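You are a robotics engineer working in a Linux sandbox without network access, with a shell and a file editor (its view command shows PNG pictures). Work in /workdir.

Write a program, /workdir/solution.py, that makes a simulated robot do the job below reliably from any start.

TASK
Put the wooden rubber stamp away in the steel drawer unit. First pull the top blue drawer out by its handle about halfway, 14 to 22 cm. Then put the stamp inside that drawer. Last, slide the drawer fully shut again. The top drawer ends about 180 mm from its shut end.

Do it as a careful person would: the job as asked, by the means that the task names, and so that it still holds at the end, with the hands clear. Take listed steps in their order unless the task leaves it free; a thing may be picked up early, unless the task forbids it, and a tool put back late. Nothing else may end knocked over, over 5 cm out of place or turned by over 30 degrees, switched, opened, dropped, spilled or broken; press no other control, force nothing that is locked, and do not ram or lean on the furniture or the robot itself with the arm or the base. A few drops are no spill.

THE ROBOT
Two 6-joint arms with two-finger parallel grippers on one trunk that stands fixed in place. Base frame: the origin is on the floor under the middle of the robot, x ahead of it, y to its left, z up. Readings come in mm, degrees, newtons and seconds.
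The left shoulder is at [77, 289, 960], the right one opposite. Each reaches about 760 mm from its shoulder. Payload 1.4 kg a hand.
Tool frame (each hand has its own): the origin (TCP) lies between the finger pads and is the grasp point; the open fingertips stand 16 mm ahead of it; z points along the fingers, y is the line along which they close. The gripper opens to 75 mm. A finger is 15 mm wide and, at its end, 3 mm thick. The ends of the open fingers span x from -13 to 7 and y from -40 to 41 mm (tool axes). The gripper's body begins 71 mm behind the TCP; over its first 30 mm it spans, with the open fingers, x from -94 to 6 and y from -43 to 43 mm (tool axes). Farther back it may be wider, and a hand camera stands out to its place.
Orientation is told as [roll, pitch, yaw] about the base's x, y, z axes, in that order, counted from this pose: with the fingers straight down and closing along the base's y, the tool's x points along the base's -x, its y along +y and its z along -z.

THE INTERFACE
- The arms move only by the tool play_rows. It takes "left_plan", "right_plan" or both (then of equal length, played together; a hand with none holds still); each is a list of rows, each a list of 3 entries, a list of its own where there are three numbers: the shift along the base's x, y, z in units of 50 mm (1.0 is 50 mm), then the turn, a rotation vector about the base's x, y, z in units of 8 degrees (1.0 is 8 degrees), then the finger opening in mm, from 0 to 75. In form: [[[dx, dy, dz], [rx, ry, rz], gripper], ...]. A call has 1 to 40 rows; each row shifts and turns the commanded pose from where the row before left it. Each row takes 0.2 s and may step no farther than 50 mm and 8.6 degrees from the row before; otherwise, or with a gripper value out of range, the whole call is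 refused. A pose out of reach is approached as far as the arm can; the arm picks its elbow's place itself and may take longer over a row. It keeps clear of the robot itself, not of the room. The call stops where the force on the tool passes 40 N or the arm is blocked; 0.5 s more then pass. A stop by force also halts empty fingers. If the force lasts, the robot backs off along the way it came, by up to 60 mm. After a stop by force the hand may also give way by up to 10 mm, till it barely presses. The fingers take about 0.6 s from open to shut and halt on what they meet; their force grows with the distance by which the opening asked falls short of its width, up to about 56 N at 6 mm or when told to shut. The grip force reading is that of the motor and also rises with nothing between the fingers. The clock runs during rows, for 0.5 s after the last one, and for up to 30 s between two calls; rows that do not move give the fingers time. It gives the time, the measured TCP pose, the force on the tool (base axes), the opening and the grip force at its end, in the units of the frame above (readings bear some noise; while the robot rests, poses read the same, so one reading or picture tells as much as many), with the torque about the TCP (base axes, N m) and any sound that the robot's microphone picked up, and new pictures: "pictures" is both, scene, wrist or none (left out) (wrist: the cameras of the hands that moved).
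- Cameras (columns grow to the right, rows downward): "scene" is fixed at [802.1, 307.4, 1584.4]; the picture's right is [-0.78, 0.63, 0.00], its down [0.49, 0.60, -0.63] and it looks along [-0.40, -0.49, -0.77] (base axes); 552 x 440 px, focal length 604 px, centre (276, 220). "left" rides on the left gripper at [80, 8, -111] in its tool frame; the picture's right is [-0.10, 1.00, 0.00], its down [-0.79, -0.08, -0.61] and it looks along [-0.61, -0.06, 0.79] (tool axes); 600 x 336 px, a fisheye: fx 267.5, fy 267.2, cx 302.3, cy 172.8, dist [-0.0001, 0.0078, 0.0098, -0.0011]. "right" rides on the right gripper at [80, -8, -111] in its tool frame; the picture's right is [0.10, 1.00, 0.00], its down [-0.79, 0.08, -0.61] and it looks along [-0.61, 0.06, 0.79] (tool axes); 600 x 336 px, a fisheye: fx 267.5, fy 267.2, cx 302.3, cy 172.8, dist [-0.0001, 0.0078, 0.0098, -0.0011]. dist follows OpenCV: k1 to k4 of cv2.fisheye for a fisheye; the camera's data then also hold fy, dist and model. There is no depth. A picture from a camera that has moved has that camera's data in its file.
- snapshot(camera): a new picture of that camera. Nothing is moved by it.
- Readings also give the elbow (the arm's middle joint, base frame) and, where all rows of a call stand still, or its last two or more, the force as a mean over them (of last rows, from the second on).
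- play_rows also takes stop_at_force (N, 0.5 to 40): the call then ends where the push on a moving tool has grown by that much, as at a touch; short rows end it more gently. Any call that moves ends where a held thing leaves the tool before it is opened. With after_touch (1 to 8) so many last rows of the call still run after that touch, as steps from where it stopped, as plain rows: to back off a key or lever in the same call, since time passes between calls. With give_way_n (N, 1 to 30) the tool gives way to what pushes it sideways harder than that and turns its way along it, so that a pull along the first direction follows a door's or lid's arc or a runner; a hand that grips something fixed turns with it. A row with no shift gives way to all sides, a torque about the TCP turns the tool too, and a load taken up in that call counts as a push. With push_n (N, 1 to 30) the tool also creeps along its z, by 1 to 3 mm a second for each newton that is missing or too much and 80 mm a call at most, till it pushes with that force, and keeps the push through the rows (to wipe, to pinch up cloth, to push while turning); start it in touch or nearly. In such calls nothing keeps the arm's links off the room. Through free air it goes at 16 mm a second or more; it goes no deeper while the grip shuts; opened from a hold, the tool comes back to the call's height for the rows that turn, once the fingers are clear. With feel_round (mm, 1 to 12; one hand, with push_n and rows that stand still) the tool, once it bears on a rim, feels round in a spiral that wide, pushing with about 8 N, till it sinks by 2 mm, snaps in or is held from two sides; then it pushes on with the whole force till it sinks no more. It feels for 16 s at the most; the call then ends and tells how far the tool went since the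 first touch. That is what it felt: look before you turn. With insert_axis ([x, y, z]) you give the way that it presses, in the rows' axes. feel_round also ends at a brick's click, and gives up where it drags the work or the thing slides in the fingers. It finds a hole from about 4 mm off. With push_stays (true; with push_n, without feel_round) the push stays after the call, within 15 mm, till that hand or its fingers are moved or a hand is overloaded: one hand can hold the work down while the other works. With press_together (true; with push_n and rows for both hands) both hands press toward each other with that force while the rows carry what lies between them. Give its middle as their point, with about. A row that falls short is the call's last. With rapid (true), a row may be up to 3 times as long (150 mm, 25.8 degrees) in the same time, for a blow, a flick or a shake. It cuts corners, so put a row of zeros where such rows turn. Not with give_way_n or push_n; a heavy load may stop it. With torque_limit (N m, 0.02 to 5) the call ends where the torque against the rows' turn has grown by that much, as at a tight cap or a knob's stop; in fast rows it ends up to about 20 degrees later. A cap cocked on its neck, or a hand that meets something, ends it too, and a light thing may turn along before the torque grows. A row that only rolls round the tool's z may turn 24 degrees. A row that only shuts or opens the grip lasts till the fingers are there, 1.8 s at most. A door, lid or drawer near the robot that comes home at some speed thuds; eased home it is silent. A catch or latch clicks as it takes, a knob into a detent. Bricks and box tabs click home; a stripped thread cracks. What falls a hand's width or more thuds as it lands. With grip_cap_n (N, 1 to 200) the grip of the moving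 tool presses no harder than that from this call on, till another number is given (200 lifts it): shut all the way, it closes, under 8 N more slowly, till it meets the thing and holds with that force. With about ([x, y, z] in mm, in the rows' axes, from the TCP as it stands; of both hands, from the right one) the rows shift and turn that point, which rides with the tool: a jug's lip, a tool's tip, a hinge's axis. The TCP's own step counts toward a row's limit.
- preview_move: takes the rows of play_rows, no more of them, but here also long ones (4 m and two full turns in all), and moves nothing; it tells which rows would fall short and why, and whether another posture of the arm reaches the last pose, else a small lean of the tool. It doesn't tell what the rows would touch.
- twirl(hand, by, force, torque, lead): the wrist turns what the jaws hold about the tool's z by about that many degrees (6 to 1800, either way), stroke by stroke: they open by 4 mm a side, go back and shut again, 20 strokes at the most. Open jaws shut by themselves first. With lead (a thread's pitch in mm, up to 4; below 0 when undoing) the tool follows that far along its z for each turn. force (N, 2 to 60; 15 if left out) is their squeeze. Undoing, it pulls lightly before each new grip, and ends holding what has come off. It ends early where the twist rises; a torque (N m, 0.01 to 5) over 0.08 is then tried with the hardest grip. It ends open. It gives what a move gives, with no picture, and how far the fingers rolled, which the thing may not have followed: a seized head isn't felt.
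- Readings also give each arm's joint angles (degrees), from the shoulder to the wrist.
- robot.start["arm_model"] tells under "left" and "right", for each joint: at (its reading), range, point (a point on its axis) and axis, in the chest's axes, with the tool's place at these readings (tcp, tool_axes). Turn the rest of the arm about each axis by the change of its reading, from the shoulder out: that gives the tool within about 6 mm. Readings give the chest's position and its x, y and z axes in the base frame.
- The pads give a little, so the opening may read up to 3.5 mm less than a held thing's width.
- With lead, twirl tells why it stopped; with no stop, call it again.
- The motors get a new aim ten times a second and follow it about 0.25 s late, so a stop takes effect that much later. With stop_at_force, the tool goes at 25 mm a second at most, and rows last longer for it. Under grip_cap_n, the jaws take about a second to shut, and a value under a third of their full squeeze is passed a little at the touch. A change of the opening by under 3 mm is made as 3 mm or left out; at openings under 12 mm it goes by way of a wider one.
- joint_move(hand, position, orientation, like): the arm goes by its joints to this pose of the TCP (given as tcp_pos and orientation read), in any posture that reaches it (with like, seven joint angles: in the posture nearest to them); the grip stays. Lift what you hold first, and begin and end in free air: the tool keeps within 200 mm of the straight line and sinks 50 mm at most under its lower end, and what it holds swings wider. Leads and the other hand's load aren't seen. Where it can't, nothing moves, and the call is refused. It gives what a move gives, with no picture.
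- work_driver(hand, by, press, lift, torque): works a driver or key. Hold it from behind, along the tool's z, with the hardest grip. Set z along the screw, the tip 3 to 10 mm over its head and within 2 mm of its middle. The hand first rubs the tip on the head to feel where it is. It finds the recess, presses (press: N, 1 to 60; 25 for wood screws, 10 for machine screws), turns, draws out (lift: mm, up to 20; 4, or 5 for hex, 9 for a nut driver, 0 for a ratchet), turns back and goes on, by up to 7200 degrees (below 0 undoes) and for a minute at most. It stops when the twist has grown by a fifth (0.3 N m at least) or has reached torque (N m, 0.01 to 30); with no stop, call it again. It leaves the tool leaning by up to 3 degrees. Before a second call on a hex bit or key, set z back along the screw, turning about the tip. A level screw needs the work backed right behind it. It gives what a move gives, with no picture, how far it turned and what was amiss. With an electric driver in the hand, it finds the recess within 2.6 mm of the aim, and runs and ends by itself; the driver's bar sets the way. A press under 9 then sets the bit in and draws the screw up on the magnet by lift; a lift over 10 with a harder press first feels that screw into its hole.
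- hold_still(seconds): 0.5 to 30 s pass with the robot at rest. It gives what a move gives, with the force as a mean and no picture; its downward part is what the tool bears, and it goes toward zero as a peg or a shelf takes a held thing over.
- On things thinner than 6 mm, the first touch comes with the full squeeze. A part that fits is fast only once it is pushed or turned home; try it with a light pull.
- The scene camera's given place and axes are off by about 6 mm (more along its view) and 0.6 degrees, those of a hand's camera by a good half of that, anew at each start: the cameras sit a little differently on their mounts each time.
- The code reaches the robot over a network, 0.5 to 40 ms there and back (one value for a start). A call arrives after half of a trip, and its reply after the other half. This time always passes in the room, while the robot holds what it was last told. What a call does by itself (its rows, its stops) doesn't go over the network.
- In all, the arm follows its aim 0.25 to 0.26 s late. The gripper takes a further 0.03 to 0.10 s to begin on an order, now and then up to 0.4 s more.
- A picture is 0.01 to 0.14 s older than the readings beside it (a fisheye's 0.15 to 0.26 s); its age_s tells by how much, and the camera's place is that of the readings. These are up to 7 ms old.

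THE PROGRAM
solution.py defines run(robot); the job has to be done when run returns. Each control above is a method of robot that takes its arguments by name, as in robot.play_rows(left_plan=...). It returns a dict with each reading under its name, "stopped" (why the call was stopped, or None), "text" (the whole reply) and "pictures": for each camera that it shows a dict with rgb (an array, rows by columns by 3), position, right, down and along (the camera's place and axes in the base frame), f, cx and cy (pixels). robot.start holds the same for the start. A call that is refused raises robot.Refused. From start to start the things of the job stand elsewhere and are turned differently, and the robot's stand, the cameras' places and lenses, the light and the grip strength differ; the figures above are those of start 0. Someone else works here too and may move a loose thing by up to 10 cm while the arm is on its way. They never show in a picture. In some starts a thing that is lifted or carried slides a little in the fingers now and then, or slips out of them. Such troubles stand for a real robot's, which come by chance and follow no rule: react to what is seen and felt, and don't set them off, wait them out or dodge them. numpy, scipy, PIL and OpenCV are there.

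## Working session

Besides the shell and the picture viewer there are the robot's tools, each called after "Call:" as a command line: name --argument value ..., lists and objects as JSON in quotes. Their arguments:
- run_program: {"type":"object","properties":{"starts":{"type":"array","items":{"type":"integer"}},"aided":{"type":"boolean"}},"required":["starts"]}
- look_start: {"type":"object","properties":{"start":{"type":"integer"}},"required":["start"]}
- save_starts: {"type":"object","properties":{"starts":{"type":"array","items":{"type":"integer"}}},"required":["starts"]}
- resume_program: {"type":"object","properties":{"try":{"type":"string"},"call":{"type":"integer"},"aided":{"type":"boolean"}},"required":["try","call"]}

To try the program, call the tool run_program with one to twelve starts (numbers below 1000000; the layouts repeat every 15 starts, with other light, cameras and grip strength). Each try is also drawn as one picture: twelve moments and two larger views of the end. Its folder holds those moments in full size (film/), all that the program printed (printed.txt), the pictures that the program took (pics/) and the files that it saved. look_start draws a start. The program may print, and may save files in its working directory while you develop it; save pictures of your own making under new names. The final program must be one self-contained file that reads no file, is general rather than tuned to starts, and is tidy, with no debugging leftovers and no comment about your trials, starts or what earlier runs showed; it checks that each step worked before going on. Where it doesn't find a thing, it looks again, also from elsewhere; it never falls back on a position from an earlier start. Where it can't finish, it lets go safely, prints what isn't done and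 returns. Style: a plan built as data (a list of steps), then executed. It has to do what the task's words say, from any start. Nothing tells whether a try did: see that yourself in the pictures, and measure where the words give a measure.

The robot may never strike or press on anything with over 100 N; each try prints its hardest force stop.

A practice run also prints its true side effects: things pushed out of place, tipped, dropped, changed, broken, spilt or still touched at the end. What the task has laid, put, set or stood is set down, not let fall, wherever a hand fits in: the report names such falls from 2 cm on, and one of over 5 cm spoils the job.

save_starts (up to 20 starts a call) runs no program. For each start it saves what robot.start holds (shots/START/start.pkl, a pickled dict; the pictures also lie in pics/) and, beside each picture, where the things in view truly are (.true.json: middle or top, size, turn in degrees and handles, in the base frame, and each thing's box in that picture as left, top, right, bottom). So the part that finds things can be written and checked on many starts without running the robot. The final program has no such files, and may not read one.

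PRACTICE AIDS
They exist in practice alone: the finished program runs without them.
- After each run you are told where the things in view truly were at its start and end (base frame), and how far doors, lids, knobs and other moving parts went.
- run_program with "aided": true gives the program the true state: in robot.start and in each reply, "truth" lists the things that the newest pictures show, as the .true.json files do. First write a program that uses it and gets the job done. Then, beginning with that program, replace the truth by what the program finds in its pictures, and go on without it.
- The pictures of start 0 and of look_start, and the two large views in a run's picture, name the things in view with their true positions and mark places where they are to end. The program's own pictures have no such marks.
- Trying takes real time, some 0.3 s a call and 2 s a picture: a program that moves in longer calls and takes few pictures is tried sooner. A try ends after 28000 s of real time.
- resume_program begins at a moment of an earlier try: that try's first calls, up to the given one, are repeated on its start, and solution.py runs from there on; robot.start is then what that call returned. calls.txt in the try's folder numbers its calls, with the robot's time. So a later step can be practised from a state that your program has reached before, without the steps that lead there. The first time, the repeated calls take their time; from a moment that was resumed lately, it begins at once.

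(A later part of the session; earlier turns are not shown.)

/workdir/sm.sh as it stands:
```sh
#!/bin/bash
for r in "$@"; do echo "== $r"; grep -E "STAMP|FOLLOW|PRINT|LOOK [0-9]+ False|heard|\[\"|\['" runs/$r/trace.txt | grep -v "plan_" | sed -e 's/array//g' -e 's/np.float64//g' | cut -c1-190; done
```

Call:
run_program --starts '[34,41,43,30,31,32,33,35,36,37,38,39]' --aided true

```text
start 34: the program ran to its end; ended at 131 s after 76 calls; force stops 0; side effects: none; picture: runs/012_start34/film.png
truly, at the start (base frame, mm): top drawer middle [280.0, -417.0, 593.0], slid to 0.0 (shut 0.0, open 360.0); rubber stamp middle [316.0, -353.0, 784.0], turned -91.0 degrees; spray bottle trigger middle [372.0, -643.0, 970.0], turned to -0.0 degrees (shut 0.0, open 20.0); spray bottle middle [372.0, -680.0, 880.0], turned -90.0 degrees; red reject tray middle [197.0, -670.0, 780.0], turned 180.0 degrees
truly, at the end (base frame, mm): top drawer middle [280.0, -417.0, 593.0], slid to -0.0 (shut 0.0, open 360.0); rubber stamp middle [329.0, -372.0, 596.0], turned -119.0 degrees; spray bottle trigger middle [372.0, -643.0, 970.0], turned to -0.0 degrees (shut 0.0, open 20.0); spray bottle middle [372.0, -680.0, 880.0], turned -90.0 degrees; red reject tray middle [197.0, -670.0, 780.0], turned 180.0 degrees
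truly, parts that move: top drawer slides from 0 (shut) to 360 (open) mm: 0 at the start, 0 to 181.8 on the way, -0 at the end; spray bottle trigger turns from 0 (shut) to 20 (open) degrees: -0 at the start, -0 to -0 on the way, -0 at the end; kitchen scale tare button slides from 0 (shut) to 2 (open) mm: -0 at the start, -0 to -0 on the way, -0 at the end; middle drawer slides from 0 (shut) to 360 (open) mm: 0 at the start, 0 to 0 on the way, 0 at the end
The stamp is in the top drawer, and the drawer is shut.

start 41: the program ran to its end; ended at 144 s after 79 calls; force stops 0; side effects: none; picture: runs/012_start41/film.png
truly, at the start (base frame, mm): top drawer middle [280.0, -467.0, 593.0], slid to 0.0 (shut 0.0, open 360.0); rubber stamp middle [282.0, -448.0, 784.0], turned -4.0 degrees; spray bottle trigger middle [455.0, -612.0, 970.0], turned to -0.0 degrees (shut 0.0, open 20.0); red reject tray middle [280.0, -638.0, 780.0], turned 180.0 degrees; spray bottle middle [455.0, -649.0, 880.0], turned -90.0 degrees
truly, at the end (base frame, mm): top drawer middle [280.0, -467.0, 593.0], slid to -0.0 (shut 0.0, open 360.0); rubber stamp middle [324.0, -425.0, 596.0], turned 42.0 degrees; spray bottle trigger middle [455.0, -612.0, 970.0], turned to -0.0 degrees (shut 0.0, open 20.0); spray bottle middle [455.0, -649.0, 880.0], turned -90.0 degrees; red reject tray middle [280.0, -638.0, 780.0], turned 180.0 degrees
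truly, parts that move: top drawer slides from 0 (shut) to 360 (open) mm: 0 at the start, 0 to 182.9 on the way, -0 at the end; spray bottle trigger turns from 0 (shut) to 20 (open) degrees: -0 at the start, -0 to -0 on the way, -0 at the end; middle drawer slides from 0 (shut) to 360 (open) mm: 0 at the start, 0 to 0 on the way, 0 at the end
The stamp is in the top drawer, and the drawer is shut.

start 43: the program ran to its end; ended at 185 s after 100 calls; force stops 0; side effects: none; picture: runs/012_start43/film.png
truly, at the start (base frame, mm): top drawer middle [617.0, -70.0, 593.0], slid to 0.0 (shut 0.0, open 360.0); rubber stamp middle [621.0, -100.0, 784.0], turned -95.0 degrees
truly, at the end (base frame, mm): top drawer middle [617.0, -70.0, 593.0], slid to -0.0 (shut 0.0, open 360.0)
truly, parts that move: top drawer slides from 0 (shut) to 360 (open) mm: 0 at the start, 0 to 174.4 on the way, -0 at the end; middle drawer slides from 0 (shut) to 360 (open) mm: 0 at the start, 0 to 0 on the way, 0 at the end; spray bottle trigger turns from 0 (shut) to 20 (open) degrees: -0 at the start, -0 to -0 on the way, -0 at the end; kitchen scale tare button slides from 0 (shut) to 2 (open) mm: -0 at the start, -0 to -0 on the way, -0 at the end
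slide the drawer shut: the right hand didn't get there (out of reach)
The stamp is in the top drawer, and the drawer is shut.

start 30: the program ran to its end; ended at 151 s after 87 calls; force stops 0; side effects: none; picture: runs/012_start30/film.png
truly, at the start (base frame, mm): top drawer middle [528.0, -203.0, 593.0], slid to 0.0 (shut 0.0, open 360.0); rubber stamp middle [583.0, -106.0, 784.0], turned -62.0 degrees; red reject tray middle [678.0, -411.0, 780.0], turned -135.0 degrees; spray bottle trigger middle [783.0, -268.0, 970.0], turned to -0.0 degrees (shut 0.0, open 20.0)
truly, at the end (base frame, mm): top drawer middle [528.0, -203.0, 593.0], slid to -0.0 (shut 0.0, open 360.0); red reject tray middle [678.0, -411.0, 780.0], turned -135.0 degrees
truly, parts that move: top drawer slides from 0 (shut) to 360 (open) mm: 0 at the start, 0 to 183 on the way, -0 at the end; spray bottle trigger turns from 0 (shut) to 20 (open) degrees: -0 at the start, -0 to -0 on the way, -0 at the end; middle drawer slides from 0 (shut) to 360 (open) mm: 0 at the start, 0 to 0 on the way, 0 at the end
The stamp is in the top drawer, and the drawer is shut.

start 31: the program ran to its end; ended at 142 s after 83 calls; force stops 0; side effects: none; picture: runs/012_start31/film.png
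truly, at the start (base frame, mm): top drawer middle [617.0, 30.0, 593.0], slid to 0.0 (shut 0.0, open 360.0); rubber stamp middle [584.0, -84.0, 784.0], turned 114.0 degrees; spray bottle trigger middle [737.0, 205.0, 970.0], turned to -0.0 degrees (shut 0.0, open 20.0); spray bottle middle [774.0, 205.0, 880.0], turned 0.0 degrees; red reject tray middle [764.0, 30.0, 780.0], turned -90.0 degrees
truly, at the end (base frame, mm): top drawer middle [617.0, 30.0, 593.0], slid to -0.0 (shut 0.0, open 360.0); rubber stamp middle [578.0, -85.0, 584.0], turned 171.0 degrees
truly, parts that move: top drawer slides from 0 (shut) to 360 (open) mm: 0 at the start, 0 to 180.4 on the way, -0 at the end; spray bottle trigger turns from 0 (shut) to 20 (open) degrees: -0 at the start, -0 to -0 on the way, -0 at the end; middle drawer slides from 0 (shut) to 360 (open) mm: 0 at the start, 0 to 0 on the way, 0 at the end
The stamp is in the top drawer, and the drawer is shut.

start 32: the program ran to its end; ended at 145 s after 85 calls; force stops 0; side effects: none; picture: runs/012_start32/film.png
truly, at the start (base frame, mm): top drawer middle [556.0, 104.0, 593.0], slid to 0.0 (shut 0.0, open 360.0); rubber stamp middle [621.0, 198.0, 784.0], turned -60.0 degrees; kitchen scale tare button middle [416.0, 480.0, 769.0], slid to -0.0 (shut 0.0, open 2.0); spray bottle trigger middle [623.0, 418.0, 970.0], turned to -0.0 degrees (shut 0.0, open 20.0); spray bottle middle [649.0, 444.0, 880.0], turned 45.0 degrees; kitchen scale middle [438.0, 580.0, 759.0], turned -45.0 degrees; red reject tray middle [765.0, 313.0, 780.0], turned -45.0 degrees
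truly, at the end (base frame, mm): top drawer middle [556.0, 104.0, 593.0], slid to -0.0 (shut 0.0, open 360.0); rubber stamp middle [550.0, 46.0, 596.0], turned -90.0 degrees; kitchen scale middle [438.0, 580.0, 759.0], turned -45.0 degrees; spray bottle trigger middle [623.0, 418.0, 970.0], turned to -0.0 degrees (shut 0.0, open 20.0); ink pad middle [321.0, 711.0, 758.0], turned -45.0 degrees; spray bottle middle [649.0, 444.0, 880.0], turned 45.0 degrees; belt stop button middle [568.0, 724.0, 813.0], slid to -0.0 (shut 0.0, open 4.0); belt start button middle [528.0, 763.0, 813.0], slid to -0.0 (shut 0.0, open 4.0); belt speed dial middle [621.0, 686.0, 819.0], turned to 0.0 degrees (shut 0.0, open 180.0)
truly, parts that move: top drawer slides from 0 (shut) to 360 (open) mm: 0 at the start, 0 to 179.7 on the way, -0 at the end; kitchen scale tare button slides from 0 (shut) to 2 (open) mm: -0 at the start, -0 to -0 on the way, -0 at the end; spray bottle trigger turns from 0 (shut) to 20 (open) degrees: -0 at the start, -0 to -0 on the way, -0 at the end; belt stop button slides from 0 (shut) to 4 (open) mm: -0 at the start, -0 to -0 on the way, -0 at the end; belt start button slides from 0 (shut) to 4 (open) mm: -0 at the start, -0 to -0 on the way, -0 at the end; belt speed dial turns from 0 (shut) to 180 (open) degrees: 0 at the start, 0 to 0 on the way, 0 at the end; middle drawer slides from 0 (shut) to 360 (open) mm: 0 at the start, 0 to 0 on the way, 0 at the end
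The stamp is in the top drawer, and the drawer is shut.

start 33: the program ran to its end; ended at 153 s after 89 calls; force stops 0; side effects: none; picture: runs/012_start33/film.png
truly, at the start (base frame, mm): top drawer middle [528.0, -203.0, 593.0], slid to 0.0 (shut 0.0, open 360.0); rubber stamp middle [456.0, -364.0, 784.0], turned 73.0 degrees; red reject tray middle [612.0, -477.0, 780.0], turned -135.0 degrees; spray bottle trigger middle [717.0, -334.0, 970.0], turned to -0.0 degrees (shut 0.0, open 20.0); spray bottle middle [743.0, -360.0, 880.0], turned -45.0 degrees
truly, at the end (base frame, mm): top drawer middle [528.0, -203.0, 593.0], slid to -0.0 (shut 0.0, open 360.0); red reject tray middle [612.0, -477.0, 780.0], turned -135.0 degrees; spray bottle trigger middle [717.0, -334.0, 970.0], turned to -0.0 degrees (shut 0.0, open 20.0)
truly, parts that move: top drawer slides from 0 (shut) to 360 (open) mm: 0 at the start, 0 to 184.2 on the way, -0 at the end; spray bottle trigger turns from 0 (shut) to 20 (open) degrees: -0 at the start, -0 to -0 on the way, -0 at the end; middle drawer slides from 0 (shut) to 360 (open) mm: 0 at the start, 0 to 0 on the way, 0 at the end
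The stamp is in the top drawer, and the drawer is shut.

start 35: the program ran to its end; ended at 148 s after 89 calls; force stops 0; side effects: none; picture: runs/012_start35/film.png
truly, at the start (base frame, mm): top drawer middle [528.0, -61.0, 593.0], slid to 0.0 (shut 0.0, open 360.0); rubber stamp middle [501.0, -57.0, 784.0], turned 165.0 degrees; red reject tray middle [684.0, -217.0, 780.0], turned -135.0 degrees; spray bottle trigger middle [788.0, -74.0, 970.0], turned to -0.0 degrees (shut 0.0, open 20.0)
truly, at the end (base frame, mm): top drawer middle [528.0, -61.0, 593.0], slid to -0.0 (shut 0.0, open 360.0)
truly, parts that move: top drawer slides from 0 (shut) to 360 (open) mm: 0 at the start, 0 to 180.5 on the way, -0 at the end; spray bottle trigger turns from 0 (shut) to 20 (open) degrees: -0 at the start, -0 to -0 on the way, -0 at the end; middle drawer slides from 0 (shut) to 360 (open) mm: 0 at the start, 0 to 0 on the way, 0 at the end; kitchen scale tare button slides from 0 (shut) to 2 (open) mm: -0 at the start, -0 to -0 on the way, -0 at the end
The stamp is in the top drawer, and the drawer is shut.

start 36: the program ran to its end; ended at 164 s after 94 calls; force stops 0; side effects: none; picture: runs/012_start36/film.png
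truly, at the start (base frame, mm): top drawer middle [567.0, 80.0, 593.0], slid to 0.0 (shut 0.0, open 360.0); rubber stamp middle [491.0, -40.0, 784.0], turned 155.0 degrees; spray bottle trigger middle [693.0, 255.0, 970.0], turned to -0.0 degrees (shut 0.0, open 20.0); spray bottle middle [730.0, 255.0, 880.0], turned 0.0 degrees; red reject tray middle [720.0, 80.0, 780.0], turned -90.0 degrees
truly, at the end (base frame, mm): top drawer middle [567.0, 80.0, 593.0], slid to -0.0 (shut 0.0, open 360.0)
truly, parts that move: top drawer slides from 0 (shut) to 360 (open) mm: 0 at the start, 0 to 156 on the way, -0 at the end; spray bottle trigger turns from 0 (shut) to 20 (open) degrees: -0 at the start, -0 to -0 on the way, -0 at the end; middle drawer slides from 0 (shut) to 360 (open) mm: 0 at the start, 0 to 0 on the way, 0 at the end
The stamp is in the top drawer, and the drawer is shut.

start 37: the program ran to its end; ended at 143 s after 81 calls; force stops 0; side effects: none; picture: runs/012_start37/film.png
truly, at the start (base frame, mm): top drawer middle [563.0, -167.0, 593.0], slid to 0.0 (shut 0.0, open 360.0); rubber stamp middle [485.0, -170.0, 784.0], turned 28.0 degrees
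truly, at the end (base frame, mm): top drawer middle [563.0, -167.0, 593.0], slid to -0.0 (shut 0.0, open 360.0); rubber stamp middle [446.0, -221.0, 584.0], turned 43.0 degrees
truly, parts that move: top drawer slides from 0 (shut) to 360 (open) mm: 0 at the start, 0 to 181.4 on the way, -0 at the end; middle drawer slides from 0 (shut) to 360 (open) mm: 0 at the start, 0 to 0 on the way, 0 at the end; spray bottle trigger turns from 0 (shut) to 20 (open) degrees: -0 at the start, -0 to -0 on the way, -0 at the end
The stamp is in the top drawer, and the drawer is shut.

start 38: the program ran to its end; ended at 158 s after 89 calls; force stops 0; side effects: none; picture: runs/012_start38/film.png
truly, at the start (base frame, mm): top drawer middle [528.0, -203.0, 593.0], slid to 0.0 (shut 0.0, open 360.0); rubber stamp middle [619.0, -179.0, 784.0], turned 143.0 degrees
truly, at the end (base frame, mm): top drawer middle [528.0, -203.0, 593.0], slid to -0.0 (shut 0.0, open 360.0); rubber stamp middle [417.0, -274.0, 584.0], turned 84.0 degrees
truly, parts that move: top drawer slides from 0 (shut) to 360 (open) mm: 0 at the start, 0 to 179.6 on the way, -0 at the end; middle drawer slides from 0 (shut) to 360 (open) mm: 0 at the start, 0 to 0 on the way, 0 at the end; kitchen scale tare button slides from 0 (shut) to 2 (open) mm: -0 at the start, -0 to -0 on the way, -0 at the end
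The stamp is in the top drawer, and the drawer is shut.

start 39: the program ran to its end; ended at 147 s after 87 calls; force stops 0; side effects: none; picture: runs/012_start39/film.png
truly, at the start (base frame, mm): top drawer middle [563.0, -97.0, 593.0], slid to 0.0 (shut 0.0, open 360.0); rubber stamp middle [585.0, -229.0, 784.0], turned 77.0 degrees; red reject tray middle [654.0, -364.0, 780.0], turned -135.0 degrees; spray bottle trigger middle [759.0, -221.0, 970.0], turned to -0.0 degrees (shut 0.0, open 20.0); spray bottle middle [785.0, -247.0, 880.0], turned -45.0 degrees
truly, at the end (base frame, mm): top drawer middle [563.0, -97.0, 593.0], slid to -0.0 (shut 0.0, open 360.0); red reject tray middle [654.0, -364.0, 780.0], turned -135.0 degrees
truly, parts that move: top drawer slides from 0 (shut) to 360 (open) mm: 0 at the start, 0 to 181.6 on the way, -0 at the end; spray bottle trigger turns from 0 (shut) to 20 (open) degrees: -0 at the start, -0 to -0 on the way, -0 at the end; middle drawer slides from 0 (shut) to 360 (open) mm: 0 at the start, 0 to 0 on the way, 0 at the end; kitchen scale tare button slides from 0 (shut) to 2 (open) mm: -0 at the start, -0 to -0 on the way, -0 at the end
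The stamp is in the top drawer, and the drawer is shut.
```

```bash
cd /workdir && ./sm.sh runs/012_start* 2>/dev/null | head -0; for r in runs/012_start*; do ./sm.sh $(basename $r); done | cut -c1-170; cat o1.txt o2.txt | cut -c1-260
```

```text
== 012_start30
  STAMP scene (([-152.4, -106.1,  783.8]), 'standing', False, 0.9, 1.0) true [-149.9 -107.5  784. ] 0.6s
  STAMP scene (([-151.5, -106.7,  784.3]), 'standing', False, 0.9, 1.0) true [-149.9 -107.5  784. ] 0.6s
  STAMP right (([-152.9, -109.3,  784.3]), 'standing', False, 0.89, 1.0) true [-149.9 -107.5  784. ] 0.3s
  STAMP right (([-152.9, -107.8,  786.3]), 'standing', False, 0.84, 1.0) true [-149.9 -107.5  784. ] 0.3s
  FOLLOW [-150.6 -102.1  788.3] ov 0.80 in tool [-3.1  2.2 -7.7] tilt 5.7 true [-149.9 -107.5  784. ] 0.0s
  LOOK 44 False n18 s0.54 m0.00 op 185.4 true 182.9 shift [-7.8 18.3  1.8] twist [ 3.8  1.9 -0.8] 0.5s
  FOLLOW [-147.  -106.5  811.9] ov 0.84 in tool [-1.7  4.2  0.7] tilt 6.1 true [-144.2 -110.3  808. ] 0.1s
  FOLLOW [ 57.3 127.5 805.4] ov 0.86 in tool [-2.   4.3  1. ] tilt 3.6 true [ 53.7 124.5 810. ] 0.0s
  FOLLOW [ 61.1 126.2 739.1] ov 0.84 in tool [-2.9  4.4  2.2] tilt 5.4 true [ 60.1 123.7 744. ] 0.0s
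  FOLLOW [ 60.3 123.  662.7] ov 0.84 in tool [-2.9  4.4  2.2] tilt 5.3 true [ 62.9 128.  668. ] 0.0s
  STAMP right (([ 67.9, 132.2, 582.6]), 'standing', True, 0.92, 0.68) true [ 66.5 132.9 584. ] 0.5s
81 l t136.0 at [ 15.2 -33.1 620.4] lag [17.6  1.4 -3.3] 3.7d F [8.1 0.5 4.5] w 0.0 op -0.0  ['heard: thud']
PRINT The stamp is in the top drawer, and the drawer is shut.
== 012_start31
  STAMP scene (([-145.8,  114.4,  783.4]), 'standing', False, 0.91, 1.0) true [-147.  114.  784.] 0.3s
  STAMP scene (([-145.8,  114.7,  783.7]), 'standing', False, 0.91, 1.0) true [-147.  114.  784.] 0.6s
  STAMP right (([-140.7,  118.7,  782.3]), 'standing', False, 0.9, 1.0) true [-147.  114.  784.] 0.3s
  STAMP right (([-147.4,  116.5,  781.5]), 'standing', False, 0.93, 1.0) true [-147.  114.  784.] 0.3s
  FOLLOW [-146.9  117.   780.1] ov 0.93 in tool [-0.1 -0.  -4.1] tilt 0.0 true [-147.  114.  784.] 0.0s
  FOLLOW [-144.2  113.6  814.1] ov 0.96 in tool [-1.2  3.2 -4.9] tilt 0.6 true [-145.  113.  815.] 0.0s
  FOLLOW [ 35.6 128.8 812.3] ov 0.94 in tool [-0.3  3.1 -5.6] tilt 0.5 true [ 33. 124. 810.] 0.0s
  FOLLOW [ 44.2 119.  734.1] ov 0.92 in tool [-0.3  3.1 -5.6] tilt 1.9 true [ 44. 115. 734.] 0.0s
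  FOLLOW [ 46.6 122.3 661. ] ov 0.93 in tool [-0.7  3.2 -4.5] tilt 0.4 true [ 49. 120. 661.] 0.0s
  STAMP right (([ 40. , 115.1, 583.7]), 'standing', True, 0.87, 0.24) true [ 39. 115. 584.] 0.3s
PRINT The stamp is in the top drawer, and the drawer is shut.
== 012_start32
  STAMP scene (([-294.6,  -19.4,  783.7]), 'standing', False, 0.85, 1.0) true [-292.   -20.5  784. ] 0.3s
  STAMP scene (([-294.6,  -19.2,  783.5]), 'standing', False, 0.85, 1.0) true [-292.   -20.5  784. ] 0.3s
  LOOK 28 False n7 s0.29 m0.00 op 183.6 true 179.7 shift [ 4.3 -5.8  4.4] twist [ 0.8  1.6 -0. ] 0.8s
  STAMP left (([-292.2,  -15.6,  785.6]), 'standing', False, 0.9, 1.0) true [-292.   -20.5  784. ] 0.3s
  LOOK 31 False n8 s0.33 m0.00 op 183.6 true 179.7 shift [ 4.3 -5.8  4.4] twist [ 0.8  1.6 -0. ] 0.8s
  STAMP left (([-291. ,  -16.1,  786.1]), 'standing', False, 0.9, 1.0) true [-292.   -20.5  784. ] 0.4s
  LOOK 34 False n12 s0.40 m0.00 op 183.6 true 179.7 shift [ 4.3 -5.8  4.4] twist [ 0.8  1.6 -0. ] 0.8s
  FOLLOW [-290.8  -18.7  787.9] ov 0.92 in tool [-1.   2.7 -8.8] tilt 0.0 true [-292.   -20.5  784. ] 0.0s
  LOOK 42 False n12 s0.39 m0.00 op 183.6 true 179.7 shift [ 4.3 -5.8  4.4] twist [ 0.8  1.6 -0. ] 0.8s
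  FOLLOW [-287.7  -20.5  809. ] ov 0.94 in tool [-3.9 -2.7 -6.1] tilt 1.4 true [-289.2  -20.5  805. ] 0.0s
  FOLLOW [ 39.9  27.  806.7] ov 0.94 in tool [-4.1 -3.1 -5.8] tilt 1.6 true [ 38.9  26.2 806. ] 0.0s
  FOLLOW [ 44.3  31.4 733.8] ov 0.93 in tool [-3.9 -2.7 -6.1] tilt 0.9 true [ 45.3  29.7 735. ] 0.0s
  LOOK 52 False n17 s0.66 m0.46 op 183.6 true 179.7 shift [-3.4 -6.1 -1.9] twist [ 0.8 -0.  -0.4] 0.5s
  FOLLOW [ 45.2  25.1 661.8] ov 0.93 in tool [-3.1 -3.3 -6.4] tilt 0.2 true [ 43.8  24.  663. ] 0.0s
  STAMP left None true [ 45.3  36.8 596. ] 0.0s
  STAMP scene None true [ 45.3  36.8 596. ] 0.0s
  STAMP left (([ 47. ,  50.4, 583.7]), 'standing', True, 0.91, 1.0) true [ 45.3  36.8 596. ] 0.3s
PRINT The stamp is in the top drawer, and the drawer is shut.
== 012_start33
  STAMP scene (([-246.3,  167.1,  784.2]), 'standing', False, 0.91, 1.0) true [-242.5  164.8  784. ] 0.6s
  STAMP scene (([-236.2,  161.3,  777.2]), 'on its end', False, 0.73, 1.0) true [-242.5  164.8  784. ] 0.5s
  STAMP right (([-241.4,  168. ,  781.5]), 'standing', False, 0.95, 1.0) true [-242.5  164.8  784. ] 0.3s
  STAMP right (([-241.4,  166.2,  780.5]), 'standing', False, 0.95, 1.0) true [-242.5  164.8  784. ] 0.3s
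  STAMP right (([-241.3,  166.4,  781.3]), 'standing', False, 0.95, 1.0) true [-242.5  164.8  784. ] 0.3s
  FOLLOW [-241.7  165.3  779.4] ov 0.96 in tool [-2.5 -1.3 -1.3] tilt 0.7 true [-242.5  164.8  784. ] 0.0s
  FOLLOW [-243.3  165.3  814.8] ov 0.97 in tool [-3.7 -2.3 -5. ] tilt 1.0 true [-244.   164.8  820. ] 0.0s
  FOLLOW [ 42.3 121.9 810.7] ov 0.97 in tool [-3.4 -2.3 -4.2] tilt 1.5 true [ 41.  118.8 815. ] 0.0s
  FOLLOW [ 43.7 114.5 736.3] ov 0.96 in tool [-4.  -2.6 -4.7] tilt 1.5 true [ 43.8 116.  739. ] 0.0s
  FOLLOW [ 47.4 119.4 660. ] ov 0.96 in tool [-4.6 -2.6 -2.8] tilt 1.3 true [ 47.4 120.9 665. ] 0.0s
  STAMP right (([ 48.5, 119.1, 582.9]), 'standing', True, 0.92, 1.0) true [ 48.1 118.8 584. ] 0.3s
83 l t138.7 at [  7.6 -32.9 619.8] lag [20.3  1.6 -3.8] 4.8d F [10.1 -0.8  6.5] w 0.0 op -0.0  ['heard: thud']
PRINT The stamp is in the top drawer, and the drawer is shut.
== 012_start34
  STAMP scene (([-115.9,  -38.1,  783.2]), 'standing', False, 0.91, 1.0) true [-116.  -36.  784.] 0.2s
  STAMP scene (([-115.8,  -39.1,  784. ]), 'standing', False, 0.91, 1.0) true [-116.  -36.  784.] 0.5s
  STAMP right (([-114.1,  -37.7,  782.1]), 'standing', False, 0.93, 1.0) true [-116.  -36.  784.] 0.5s
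  STAMP right (([-114.6,  -37.1,  781.4]), 'standing', False, 0.93, 1.0) true [-116.  -36.  784.] 0.5s
  FOLLOW [-114.1  -37.5  779.5] ov 0.96 in tool [-4.9  0.9 -2.6] tilt 1.4 true [-116.  -36.  784.] 0.0s
  FOLLOW [-117.9  -39.5  808.3] ov 0.96 in tool [-5.8 -3.6 -3.5] tilt 1.7 true [-120.  -37.  815.] 0.0s
  FOLLOW [ 41.3 -54.  810.7] ov 0.96 in tool [-6.2 -3.5 -4.9] tilt 1.9 true [ 41. -49. 817.] 0.0s
  FOLLOW [ 44.5 -51.6 736.7] ov 0.96 in tool [-7.2 -3.5 -4.2] tilt 1.4 true [ 45. -47. 743.] 0.0s
  FOLLOW [ 44.1 -49.8 666.3] ov 0.95 in tool [-7.4 -3.1 -3.9] tilt 2.0 true [ 45. -46. 672.] 0.0s
  STAMP right (([ 44.9, -52.2, 586.2]), 'standing', True, 0.9, 1.0) true [ 46. -49. 596.] 0.3s
PRINT The stamp is in the top drawer, and the drawer is shut.
== 012_start35
  STAMP scene (([-155. ,    6.8,  783.1]), 'standing', False, 0.92, 1.0) true [-157.7   16.3  784. ] 0.5s
  STAMP scene (([-155.1,    6.7,  783.3]), 'standing', False, 0.92, 1.0) true [-157.7   16.3  784. ] 1.1s
  STAMP right (([-164.9,   12.3,  788.5]), 'standing', False, 0.87, 1.0) true [-157.7   16.3  784. ] 0.7s
  STAMP right (([-165.7,   14.9,  789.7]), 'standing', False, 0.86, 1.0) true [-157.7   16.3  784. ] 0.4s
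  FOLLOW [-166.7   19.7  785.4] ov 0.94 in tool [ -0.8   1.3 -12.1] tilt 2.9 true [-157.7   16.3  784. ] 0.0s
  FOLLOW [-170.4   19.9  814.9] ov 0.96 in tool [-2.1 -1.7 -2.8] tilt 0.3 true [-159.8   19.8  807. ] 0.0s
  FOLLOW [ 50.  121.9 796.4] ov 0.93 in tool [-3.3 -1.6 -1.8] tilt 5.1 true [ 46.  120.9 801. ] 0.0s
  FOLLOW [ 47.7 118.2 736. ] ov 0.93 in tool [-3.1 -0.1 -1.8] tilt 2.6 true [ 44.5 119.5 740. ] 0.0s
  FOLLOW [ 42.3 117.9 660.1] ov 0.86 in tool [-4.1  0.  -0.6] tilt 3.0 true [ 40.3 122.3 667. ] 0.0s
  STAMP right (([ 43.9, 119.3, 583.7]), 'standing', True, 0.93, 0.97) true [ 43.8 118.8 584. ] 0.6s
PRINT The stamp is in the top drawer, and the drawer is shut.
== 012_start36
  STAMP scene (([-109.4,  127. ,  784.6]), 'standing', False, 0.88, 1.0) true [-104.  120.  784.] 0.7s
24 l t43.6 at [168.9   1.  628.8] lag [-15.8   1.    0. ] 4.1d F [-6.1  0.1 -1.3] w 34.6 op 155.5 out of reach ["left hand out of reach, approached as far as the arm can:
  STAMP scene (([-109.2,  127.3,  784. ]), 'standing', False, 0.88, 1.0) true [-104.  120.  784.] 0.8s
  STAMP right (([-103.1,  120.8,  781.7]), 'standing', False, 0.95, 1.0) true [-104.  120.  784.] 0.6s
  STAMP right (([-103.3,  120.7,  782. ]), 'standing', False, 0.95, 1.0) true [-104.  120.  784.] 0.6s
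  FOLLOW [-103.2  120.6  781.5] ov 0.96 in tool [-3.4 -3.  -5.4] tilt 1.0 true [-104.  120.  784.] 0.0s
  FOLLOW [-111.1  116.4  833.3] ov 0.97 in tool [-3.4 -1.8 -3.5] tilt 0.7 true [-111.  117.  836.] 0.0s
  FOLLOW [ 24.2 126.9 810.1] ov 0.97 in tool [-3.2 -2.2 -3.8] tilt 3.3 true [ 18. 128. 809.] 0.0s
  FOLLOW [ 18.3 118.5 734.9] ov 0.97 in tool [-3.6 -1.8 -2.7] tilt 3.7 true [ 16. 119. 736.] 0.0s
  FOLLOW [ 20.3 122.5 655.7] ov 0.96 in tool [-4.3 -1.8 -1.9] tilt 1.7 true [ 20. 125. 659.] 0.0s
  STAMP right (([ 15.3, 118.5, 583.3]), 'standing', True, 0.93, 1.0) true [ 18. 121. 584.] 0.3s
  LOOK 83 False n62 s0.64 m0.64 op 159.5 true 156.0 shift [ 7.8 -1.8  4.3] twist [1.1 2.5 4.2] 1.7s
PRINT The stamp is in the top drawer, and the drawer is shut.
== 012_start37
  STAMP scene (([-127.3,   59.1,  783.7]), 'standing', False, 0.92, 1.0) true [-126.6   57.3  784. ] 0.3s
  STAMP scene (([-127.3,   58.9,  783.7]), 'standing', False, 0.93, 1.0) true [-126.6   57.3  784. ] 0.2s
  STAMP right (([-125.7,   55.3,  783.7]), 'standing', False, 0.94, 1.0) true [-126.6   57.3  784. ] 0.5s
  STAMP right (([-125.6,   57. ,  780.6]), 'standing', False, 0.91, 1.0) true [-126.6   57.3  784. ] 0.5s
  FOLLOW [-126.9   55.8  785. ] ov 0.91 in tool [-5.3 -1.8 -0.5] tilt 2.9 true [-126.6   57.3  784. ] 0.0s
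  FOLLOW [-128.7   58.3  818.8] ov 0.93 in tool [-3.7  2.1 -4.4] tilt 3.0 true [-127.3   56.6  816. ] 0.0s
  FOLLOW [ 46.8 117.1 804.4] ov 0.94 in tool [-3.8  1.7 -4.9] tilt 3.4 true [ 46.  120.9 806. ] 0.0s
  FOLLOW [ 48.8 120.6 735. ] ov 0.94 in tool [-3.2  2.  -5. ] tilt 1.1 true [ 48.1 124.5 737. ] 0.0s
  FOLLOW [ 47.3 122.  662.3] ov 0.93 in tool [-3.7  1.7 -4.4] tilt 1.3 true [ 48.1 125.9 667. ] 0.0s
  STAMP right (([ 49.4, 120. , 584. ]), 'standing', True, 0.9, 1.0) true [ 46.  120.9 584. ] 0.3s
PRINT The stamp is in the top drawer, and the drawer is shut.
== 012_start38
  STAMP scene (([-227.9,  -81.1,  782.9]), 'standing', False, 0.87, 1.0) true [-227.   -81.3  784. ] 0.3s
  STAMP scene (([-227.8,  -81.9,  784. ]), 'standing', False, 0.87, 1.0) true [-227.   -81.3  784. ] 0.2s
  STAMP right (([-229.2,  -79.5,  785.1]), 'standing', False, 0.96, 1.0) true [-227.   -81.3  784. ] 0.5s
  STAMP right (([-230.1,  -78. ,  785.4]), 'standing', False, 0.95, 1.0) true [-227.   -81.3  784. ] 0.6s
  FOLLOW [-230.6  -77.8  784.7] ov 0.96 in tool [-4.6 -1.4 -6.6] tilt 1.4 true [-227.   -81.3  784. ] 0.0s
  FOLLOW [-230.9  -82.1  817.9] ov 0.96 in tool [-5.2 -0.8 -4.7] tilt 0.7 true [-228.4  -85.6  818. ] 0.0s
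  FOLLOW [ 21.7 120.  805.2] ov 0.96 in tool [-5.7 -1.1 -4.2] tilt 2.5 true [ 21.9 119.5 811. ] 0.0s
  FOLLOW [ 25.5 127.  734.7] ov 0.96 in tool [-6.  -1.1 -3.9] tilt 1.0 true [ 26.9 127.3 741. ] 0.0s
  FOLLOW [ 26.2 132.7 661.4] ov 0.95 in tool [-6.7 -1.  -3. ] tilt 0.5 true [ 27.6 133.6 669. ] 0.0s
  STAMP right (([ 27. , 129.9, 583.3]), 'standing', True, 0.91, 1.0) true [ 28.3 128.7 584. ] 0.3s
PRINT The stamp is in the top drawer, and the drawer is shut.
== 012_start39
  STAMP scene (([-292.6,   78.8,  784. ]), 'standing', False, 0.88, 1.0) true [-288.5   77.8  784. ] 0.4s
  STAMP scene (([-293.4,   79.3,  784. ]), 'standing', False, 0.88, 1.0) true [-288.5   77.8  784. ] 0.3s
  STAMP right (([-300.8,   75.6,  785.2]), 'standing', False, 0.94, 1.0) true [-288.5   77.8  784. ] 0.3s
  STAMP right (([-298.7,   75.6,  785.8]), 'standing', False, 0.94, 1.0) true [-288.5   77.8  784. ] 0.3s
  FOLLOW [-296.7   74.9  785.8] ov 0.96 in tool [ 0.1 -0.7 -3.7] tilt 1.5 true [-288.5   77.8  784. ] 0.0s
  FOLLOW [-297.2   76.4  814. ] ov 0.95 in tool [-1.  -2.4 -1.4] tilt 2.1 true [-289.2   78.5  813. ] 0.0s
  FOLLOW [ 44.8 128.9 801.3] ov 0.96 in tool [-1.2 -1.7 -1.7] tilt 2.0 true [ 44.5 135.1 811. ] 0.0s
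  FOLLOW [ 43.7 132.5 740.2] ov 0.96 in tool [-2.  -2.3 -1.3] tilt 1.0 true [ 45.3 134.4 747. ] 0.0s
  FOLLOW [ 42.7 131.2 663.5] ov 0.93 in tool [-2.7 -2.3 -0.4] tilt 2.3 true [ 45.3 132.9 672. ] 0.0s
  STAMP right (([ 43.7, 130.2, 580.8]), 'standing', True, 0.89, 1.0) true [ 43.8 130.1 584. ] 0.3s
81 l t133.6 at [  6.1 -29.9 618.5] lag [25.8  5.1 -5.1] 5.6d F [9.1 1.5 6. ] w 0.0 op -0.0  ['heard: thud']
PRINT The stamp is in the top drawer, and the drawer is shut.
== 012_start41
  STAMP scene (([-161.3,   -3.5,  783.8]), 'standing', False, 0.91, 1.0) true [-161.   -2.  784.] 1.0s
  STAMP scene (([-162.2,   -2.9,  783.4]), 'standing', False, 0.91, 1.0) true [-161.   -2.  784.] 1.0s
  STAMP right (([-158.9,   -8.5,  781.9]), 'standing', False, 0.93, 1.0) true [-161.   -2.  784.] 0.6s
  STAMP right (([-157.3,  -11. ,  779.3]), 'standing', False, 0.9, 1.0) true [-161.   -2.  784.] 0.7s
  FOLLOW [-156.5  -13.4  775.3] ov 0.91 in tool [ 0.9 -2.7 -6. ] tilt 5.7 true [-161.   -2.  784.] 0.0s
  FOLLOW [-153.5  -15.   815. ] ov 0.95 in tool [-2.5  2.6 -3.5] tilt 5.5 true [-158.   -3.  821.] 0.0s
  FOLLOW [ 49.7 -32.6 824. ] ov 0.95 in tool [-2.8  2.2 -3.2] tilt 6.5 true [ 47. -31. 821.] 0.0s
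  FOLLOW [ 49.3 -42.5 738.2] ov 0.95 in tool [-3.1  2.3 -3.5] tilt 6.0 true [ 48. -43. 734.] 0.0s
  FOLLOW [ 45.4 -40.3 661.4] ov 0.92 in tool [-4.9  2.5 -1.1] tilt 5.6 true [ 44. -40. 661.] 0.0s
  STAMP right (([ 46.7, -46.4, 585.4]), 'standing', True, 0.89, 1.0) true [ 44. -44. 596.] 0.3s
PRINT The stamp is in the top drawer, and the drawer is shut.
== 012_start43
  STAMP scene (([-185.9,   31.2,  784. ]), 'standing', False, 0.92, 1.0) true [-184.   30.  784.] 0.3s
  STAMP scene (([-185.7,   31.5,  783.7]), 'standing', False, 0.92, 1.0) true [-184.   30.  784.] 0.7s
  STAMP right (([-183. ,   30.9,  783.8]), 'standing', False, 0.91, 1.0) true [-184.   30.  784.] 0.3s
  STAMP right (([-181.7,   32.4,  782.4]), 'standing', False, 0.91, 1.0) true [-184.   30.  784.] 0.4s
  FOLLOW [-185.1   30.9  781.8] ov 0.91 in tool [-4.2  0.8 -2.5] tilt 0.0 true [-184.   30.  784.] 0.0s
  FOLLOW [-186.8   27.8  819.1] ov 0.93 in tool [-4.4  2.5 -6.5] tilt 0.6 true [-185.   28.  821.] 0.0s
  FOLLOW [ 26.2 120.8 803.9] ov 0.92 in tool [-4.3  2.5 -5.4] tilt 1.4 true [ 28. 117. 813.] 0.0s
  FOLLOW [ 24.3 118.5 739.6] ov 0.91 in tool [-4.3  2.5 -5.4] tilt 3.9 true [ 23. 116. 744.] 0.0s
  FOLLOW [ 29.1 119.1 663.6] ov 0.91 in tool [-4.3  2.9 -5.4] tilt 1.3 true [ 24. 115. 666.] 0.0s
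  STAMP right None true [ 16. 116. 584.] 0.0s
  STAMP scene (([ 16.6, 117. , 583.7]), 'standing', True, 0.9, 1.0) true [ 16. 116. 584.] 0.6s
75 r t121.6 at [192.1  -0.3 667.1] lag [-1.4 -3.6  1.9] 0.7d F [-1.7 -1.6  2.7] w 0.0 op 174.4 out of reach ["right hand out of reach, approached as far as the arm can: r
PRINT slide the drawer shut: the right hand didn't get there (out of reach)
77 r t123.1 at [192.5  -0.5 667.2] lag [ 0.2 -0.2 -0.9] 0.0d F [-1.3 -1.   1.5] w 0.0 op 174.4 out of reach ["right hand out of reach, approached as far as the arm can: r
PRINT The stamp is in the top drawer, and the drawer is shut.
7 [35. 22.] standing 184 OK op 179 t 94 cpu 13 [ 43. 130. 607.] {}
12 [-30.  37.] standing 271 OK op 180 t 102 cpu 9 [ 44. 130. 607.] {('open', 'stand'): (24, 'left'), ('open', 'unit'): (8, (2, 20, [-1.0, -34.0, 629.0])), ('shut', 'unit'): (7, (2, 26, [186.0, -34.0, 628.0]))}
5 [-81. -27.] standing 145 OK op 179 t 99 cpu 31 [ 59. 130. 607.] {}
0 [77. 60.] standing 100 OK op 180 t 96 cpu 117 [ 60. 130. 607.] {}
1 [-19. -46.] standing 260 OK op 181 t 93 cpu 79 [ 44. 130. 607.] {('open', 'unit'): (10, (2, 20, [115.0, -0.0, 628.0])), ('shut', 'unit'): (8, (2, 28, [186.0, -0.0, 627.0]))}
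4 [-4. 77.] standing 349 OK op 179 t 92 cpu 37 [ 43. -50. 607.] {}
6 [-13. -42.] standing 279 OK op 160 t 92 cpu 33 [ 34. 140. 607.] {('open', 'stand'): (24, 'left'), ('open', 'unit'): (2, (2, 11, [171.0, -1.0, 629.0])), ('shut', 'stand'): (25, 'left'), ('shut', 'unit'): (-3, (2, 28, [166.0, 0.0, 629.0]))}
6 [-49. -27.] standing 230 OK op 160 t 98 cpu 23 [ 23. 130. 607.] {('open', 'stand'): (24, 'left'), ('open', 'unit'): (2, (2, 11, [171.0, -1.0, 629.0])), ('shut', 'stand'): (25, 'right'), ('shut', 'unit'): (-3, (2, 42, [166.0, 0.0, 629.0]))}
5 [-61.  59.] standing 302 OK op 179 t 99 cpu 9 [ 43. 130. 607.] {}
0 [48. 73.] standing 53 OK op 180 t 97 cpu 12 [ 44. 120. 607.] {}
13 [ 37. -25.] standing 68 OK op 181 t 93 cpu 23 [ 44. 130. 607.] {('open', 'unit'): (11, (2, 25, [-1.0, 0.0, 629.0])), ('shut', 'unit'): (8, (2, 30, [186.0, 0.0, 627.0]))}
12 [-36. -28.] on its side 94 OK op 180 t 103 cpu 6 [ 47.  66. 561.] {('open', 'stand'): (24, 'left'), ('open', 'unit'): (8, (2, 20, [-1.0, -34.0, 629.0])), ('shut', 'unit'): (7, (2, 26, [186.0, -34.0, 628.0]))}
5 [ 42. -12.] on its side 216 OK op 179 t 98 cpu 6 [ 50.  37. 561.] {}
8 [-24.  43.] on its side 98 OK op 180 t 104 cpu 7 [  37. -115.  561.] {}
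stow: neither hand can take the stamp to the drawer
11 [-68.  39.] on its side 155 FAIL stow op 179 t 24 cpu 47 [-230.   37.  761.] {}
14 [-50.  10.] on its side 348 OK op 179 t 97 cpu 109 [ 40. -83. 561.] {('stow', 'unit'): (8, (1, 25, [-266.0, -48.0, 762.0])), ('stow', 'things'): (8, (0, 37, [-266.0, -48.0, 762.0]))}
4 [43. 75.] on its side 124 OK op 179 t 94 cpu 37 [ 49.  37. 561.] {('stow', 'unit'): (8, (4, 11, [49.0, 38.0, 566.0]))}
14 [29. 76.] on its side 114 OK op 179 t 94 cpu 43 [ 46.  38. 561.] {}
10 [-81.  45.] on its side 38 OK op 179 t 99 cpu 12 [ 37. 154. 561.] {('open', 'unit'): (11, (2, 37, [-2.0, -34.0, 630.0]))}
7 [62. 18.] on its side 244 OK op 179 t 94 cpu 21 [ 49.  58. 561.] {}
8 [ 40. -53.] on its side 185 OK op 180 t 102 cpu 13 [ 42.  -5. 561.] {}
7 [-36.  62.] on its side 321 OK op 179 t 95 cpu 16 [ 50. 144. 561.] {}
0 [-70.  42.] on its side 77 OK op 180 t 101 cpu 20 [ 48. 148. 561.] {}
8 [ 8. 63.] on its side 164 OK op 180 t 103 cpu 7 [ 45.  10. 561.] {}
10 [-39.  33.] on its side 350 OK op 179 t 98 cpu 6 [ 38. -14. 561.] {('open', 'unit'): (11, (2, 37, [-2.0, -34.0, 630.0]))}
11 [-40. -57.] on its side 217 OK op 179 t 92 cpu 13 [ 50.  36. 561.] {('stow', 'unit'): (6, (4, 11, [50.0, 38.0, 566.0]))}
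9 [ 4. 85.] on its side 223 OK op 179 t 103 cpu 9 [ 34.  67. 561.] {}
```

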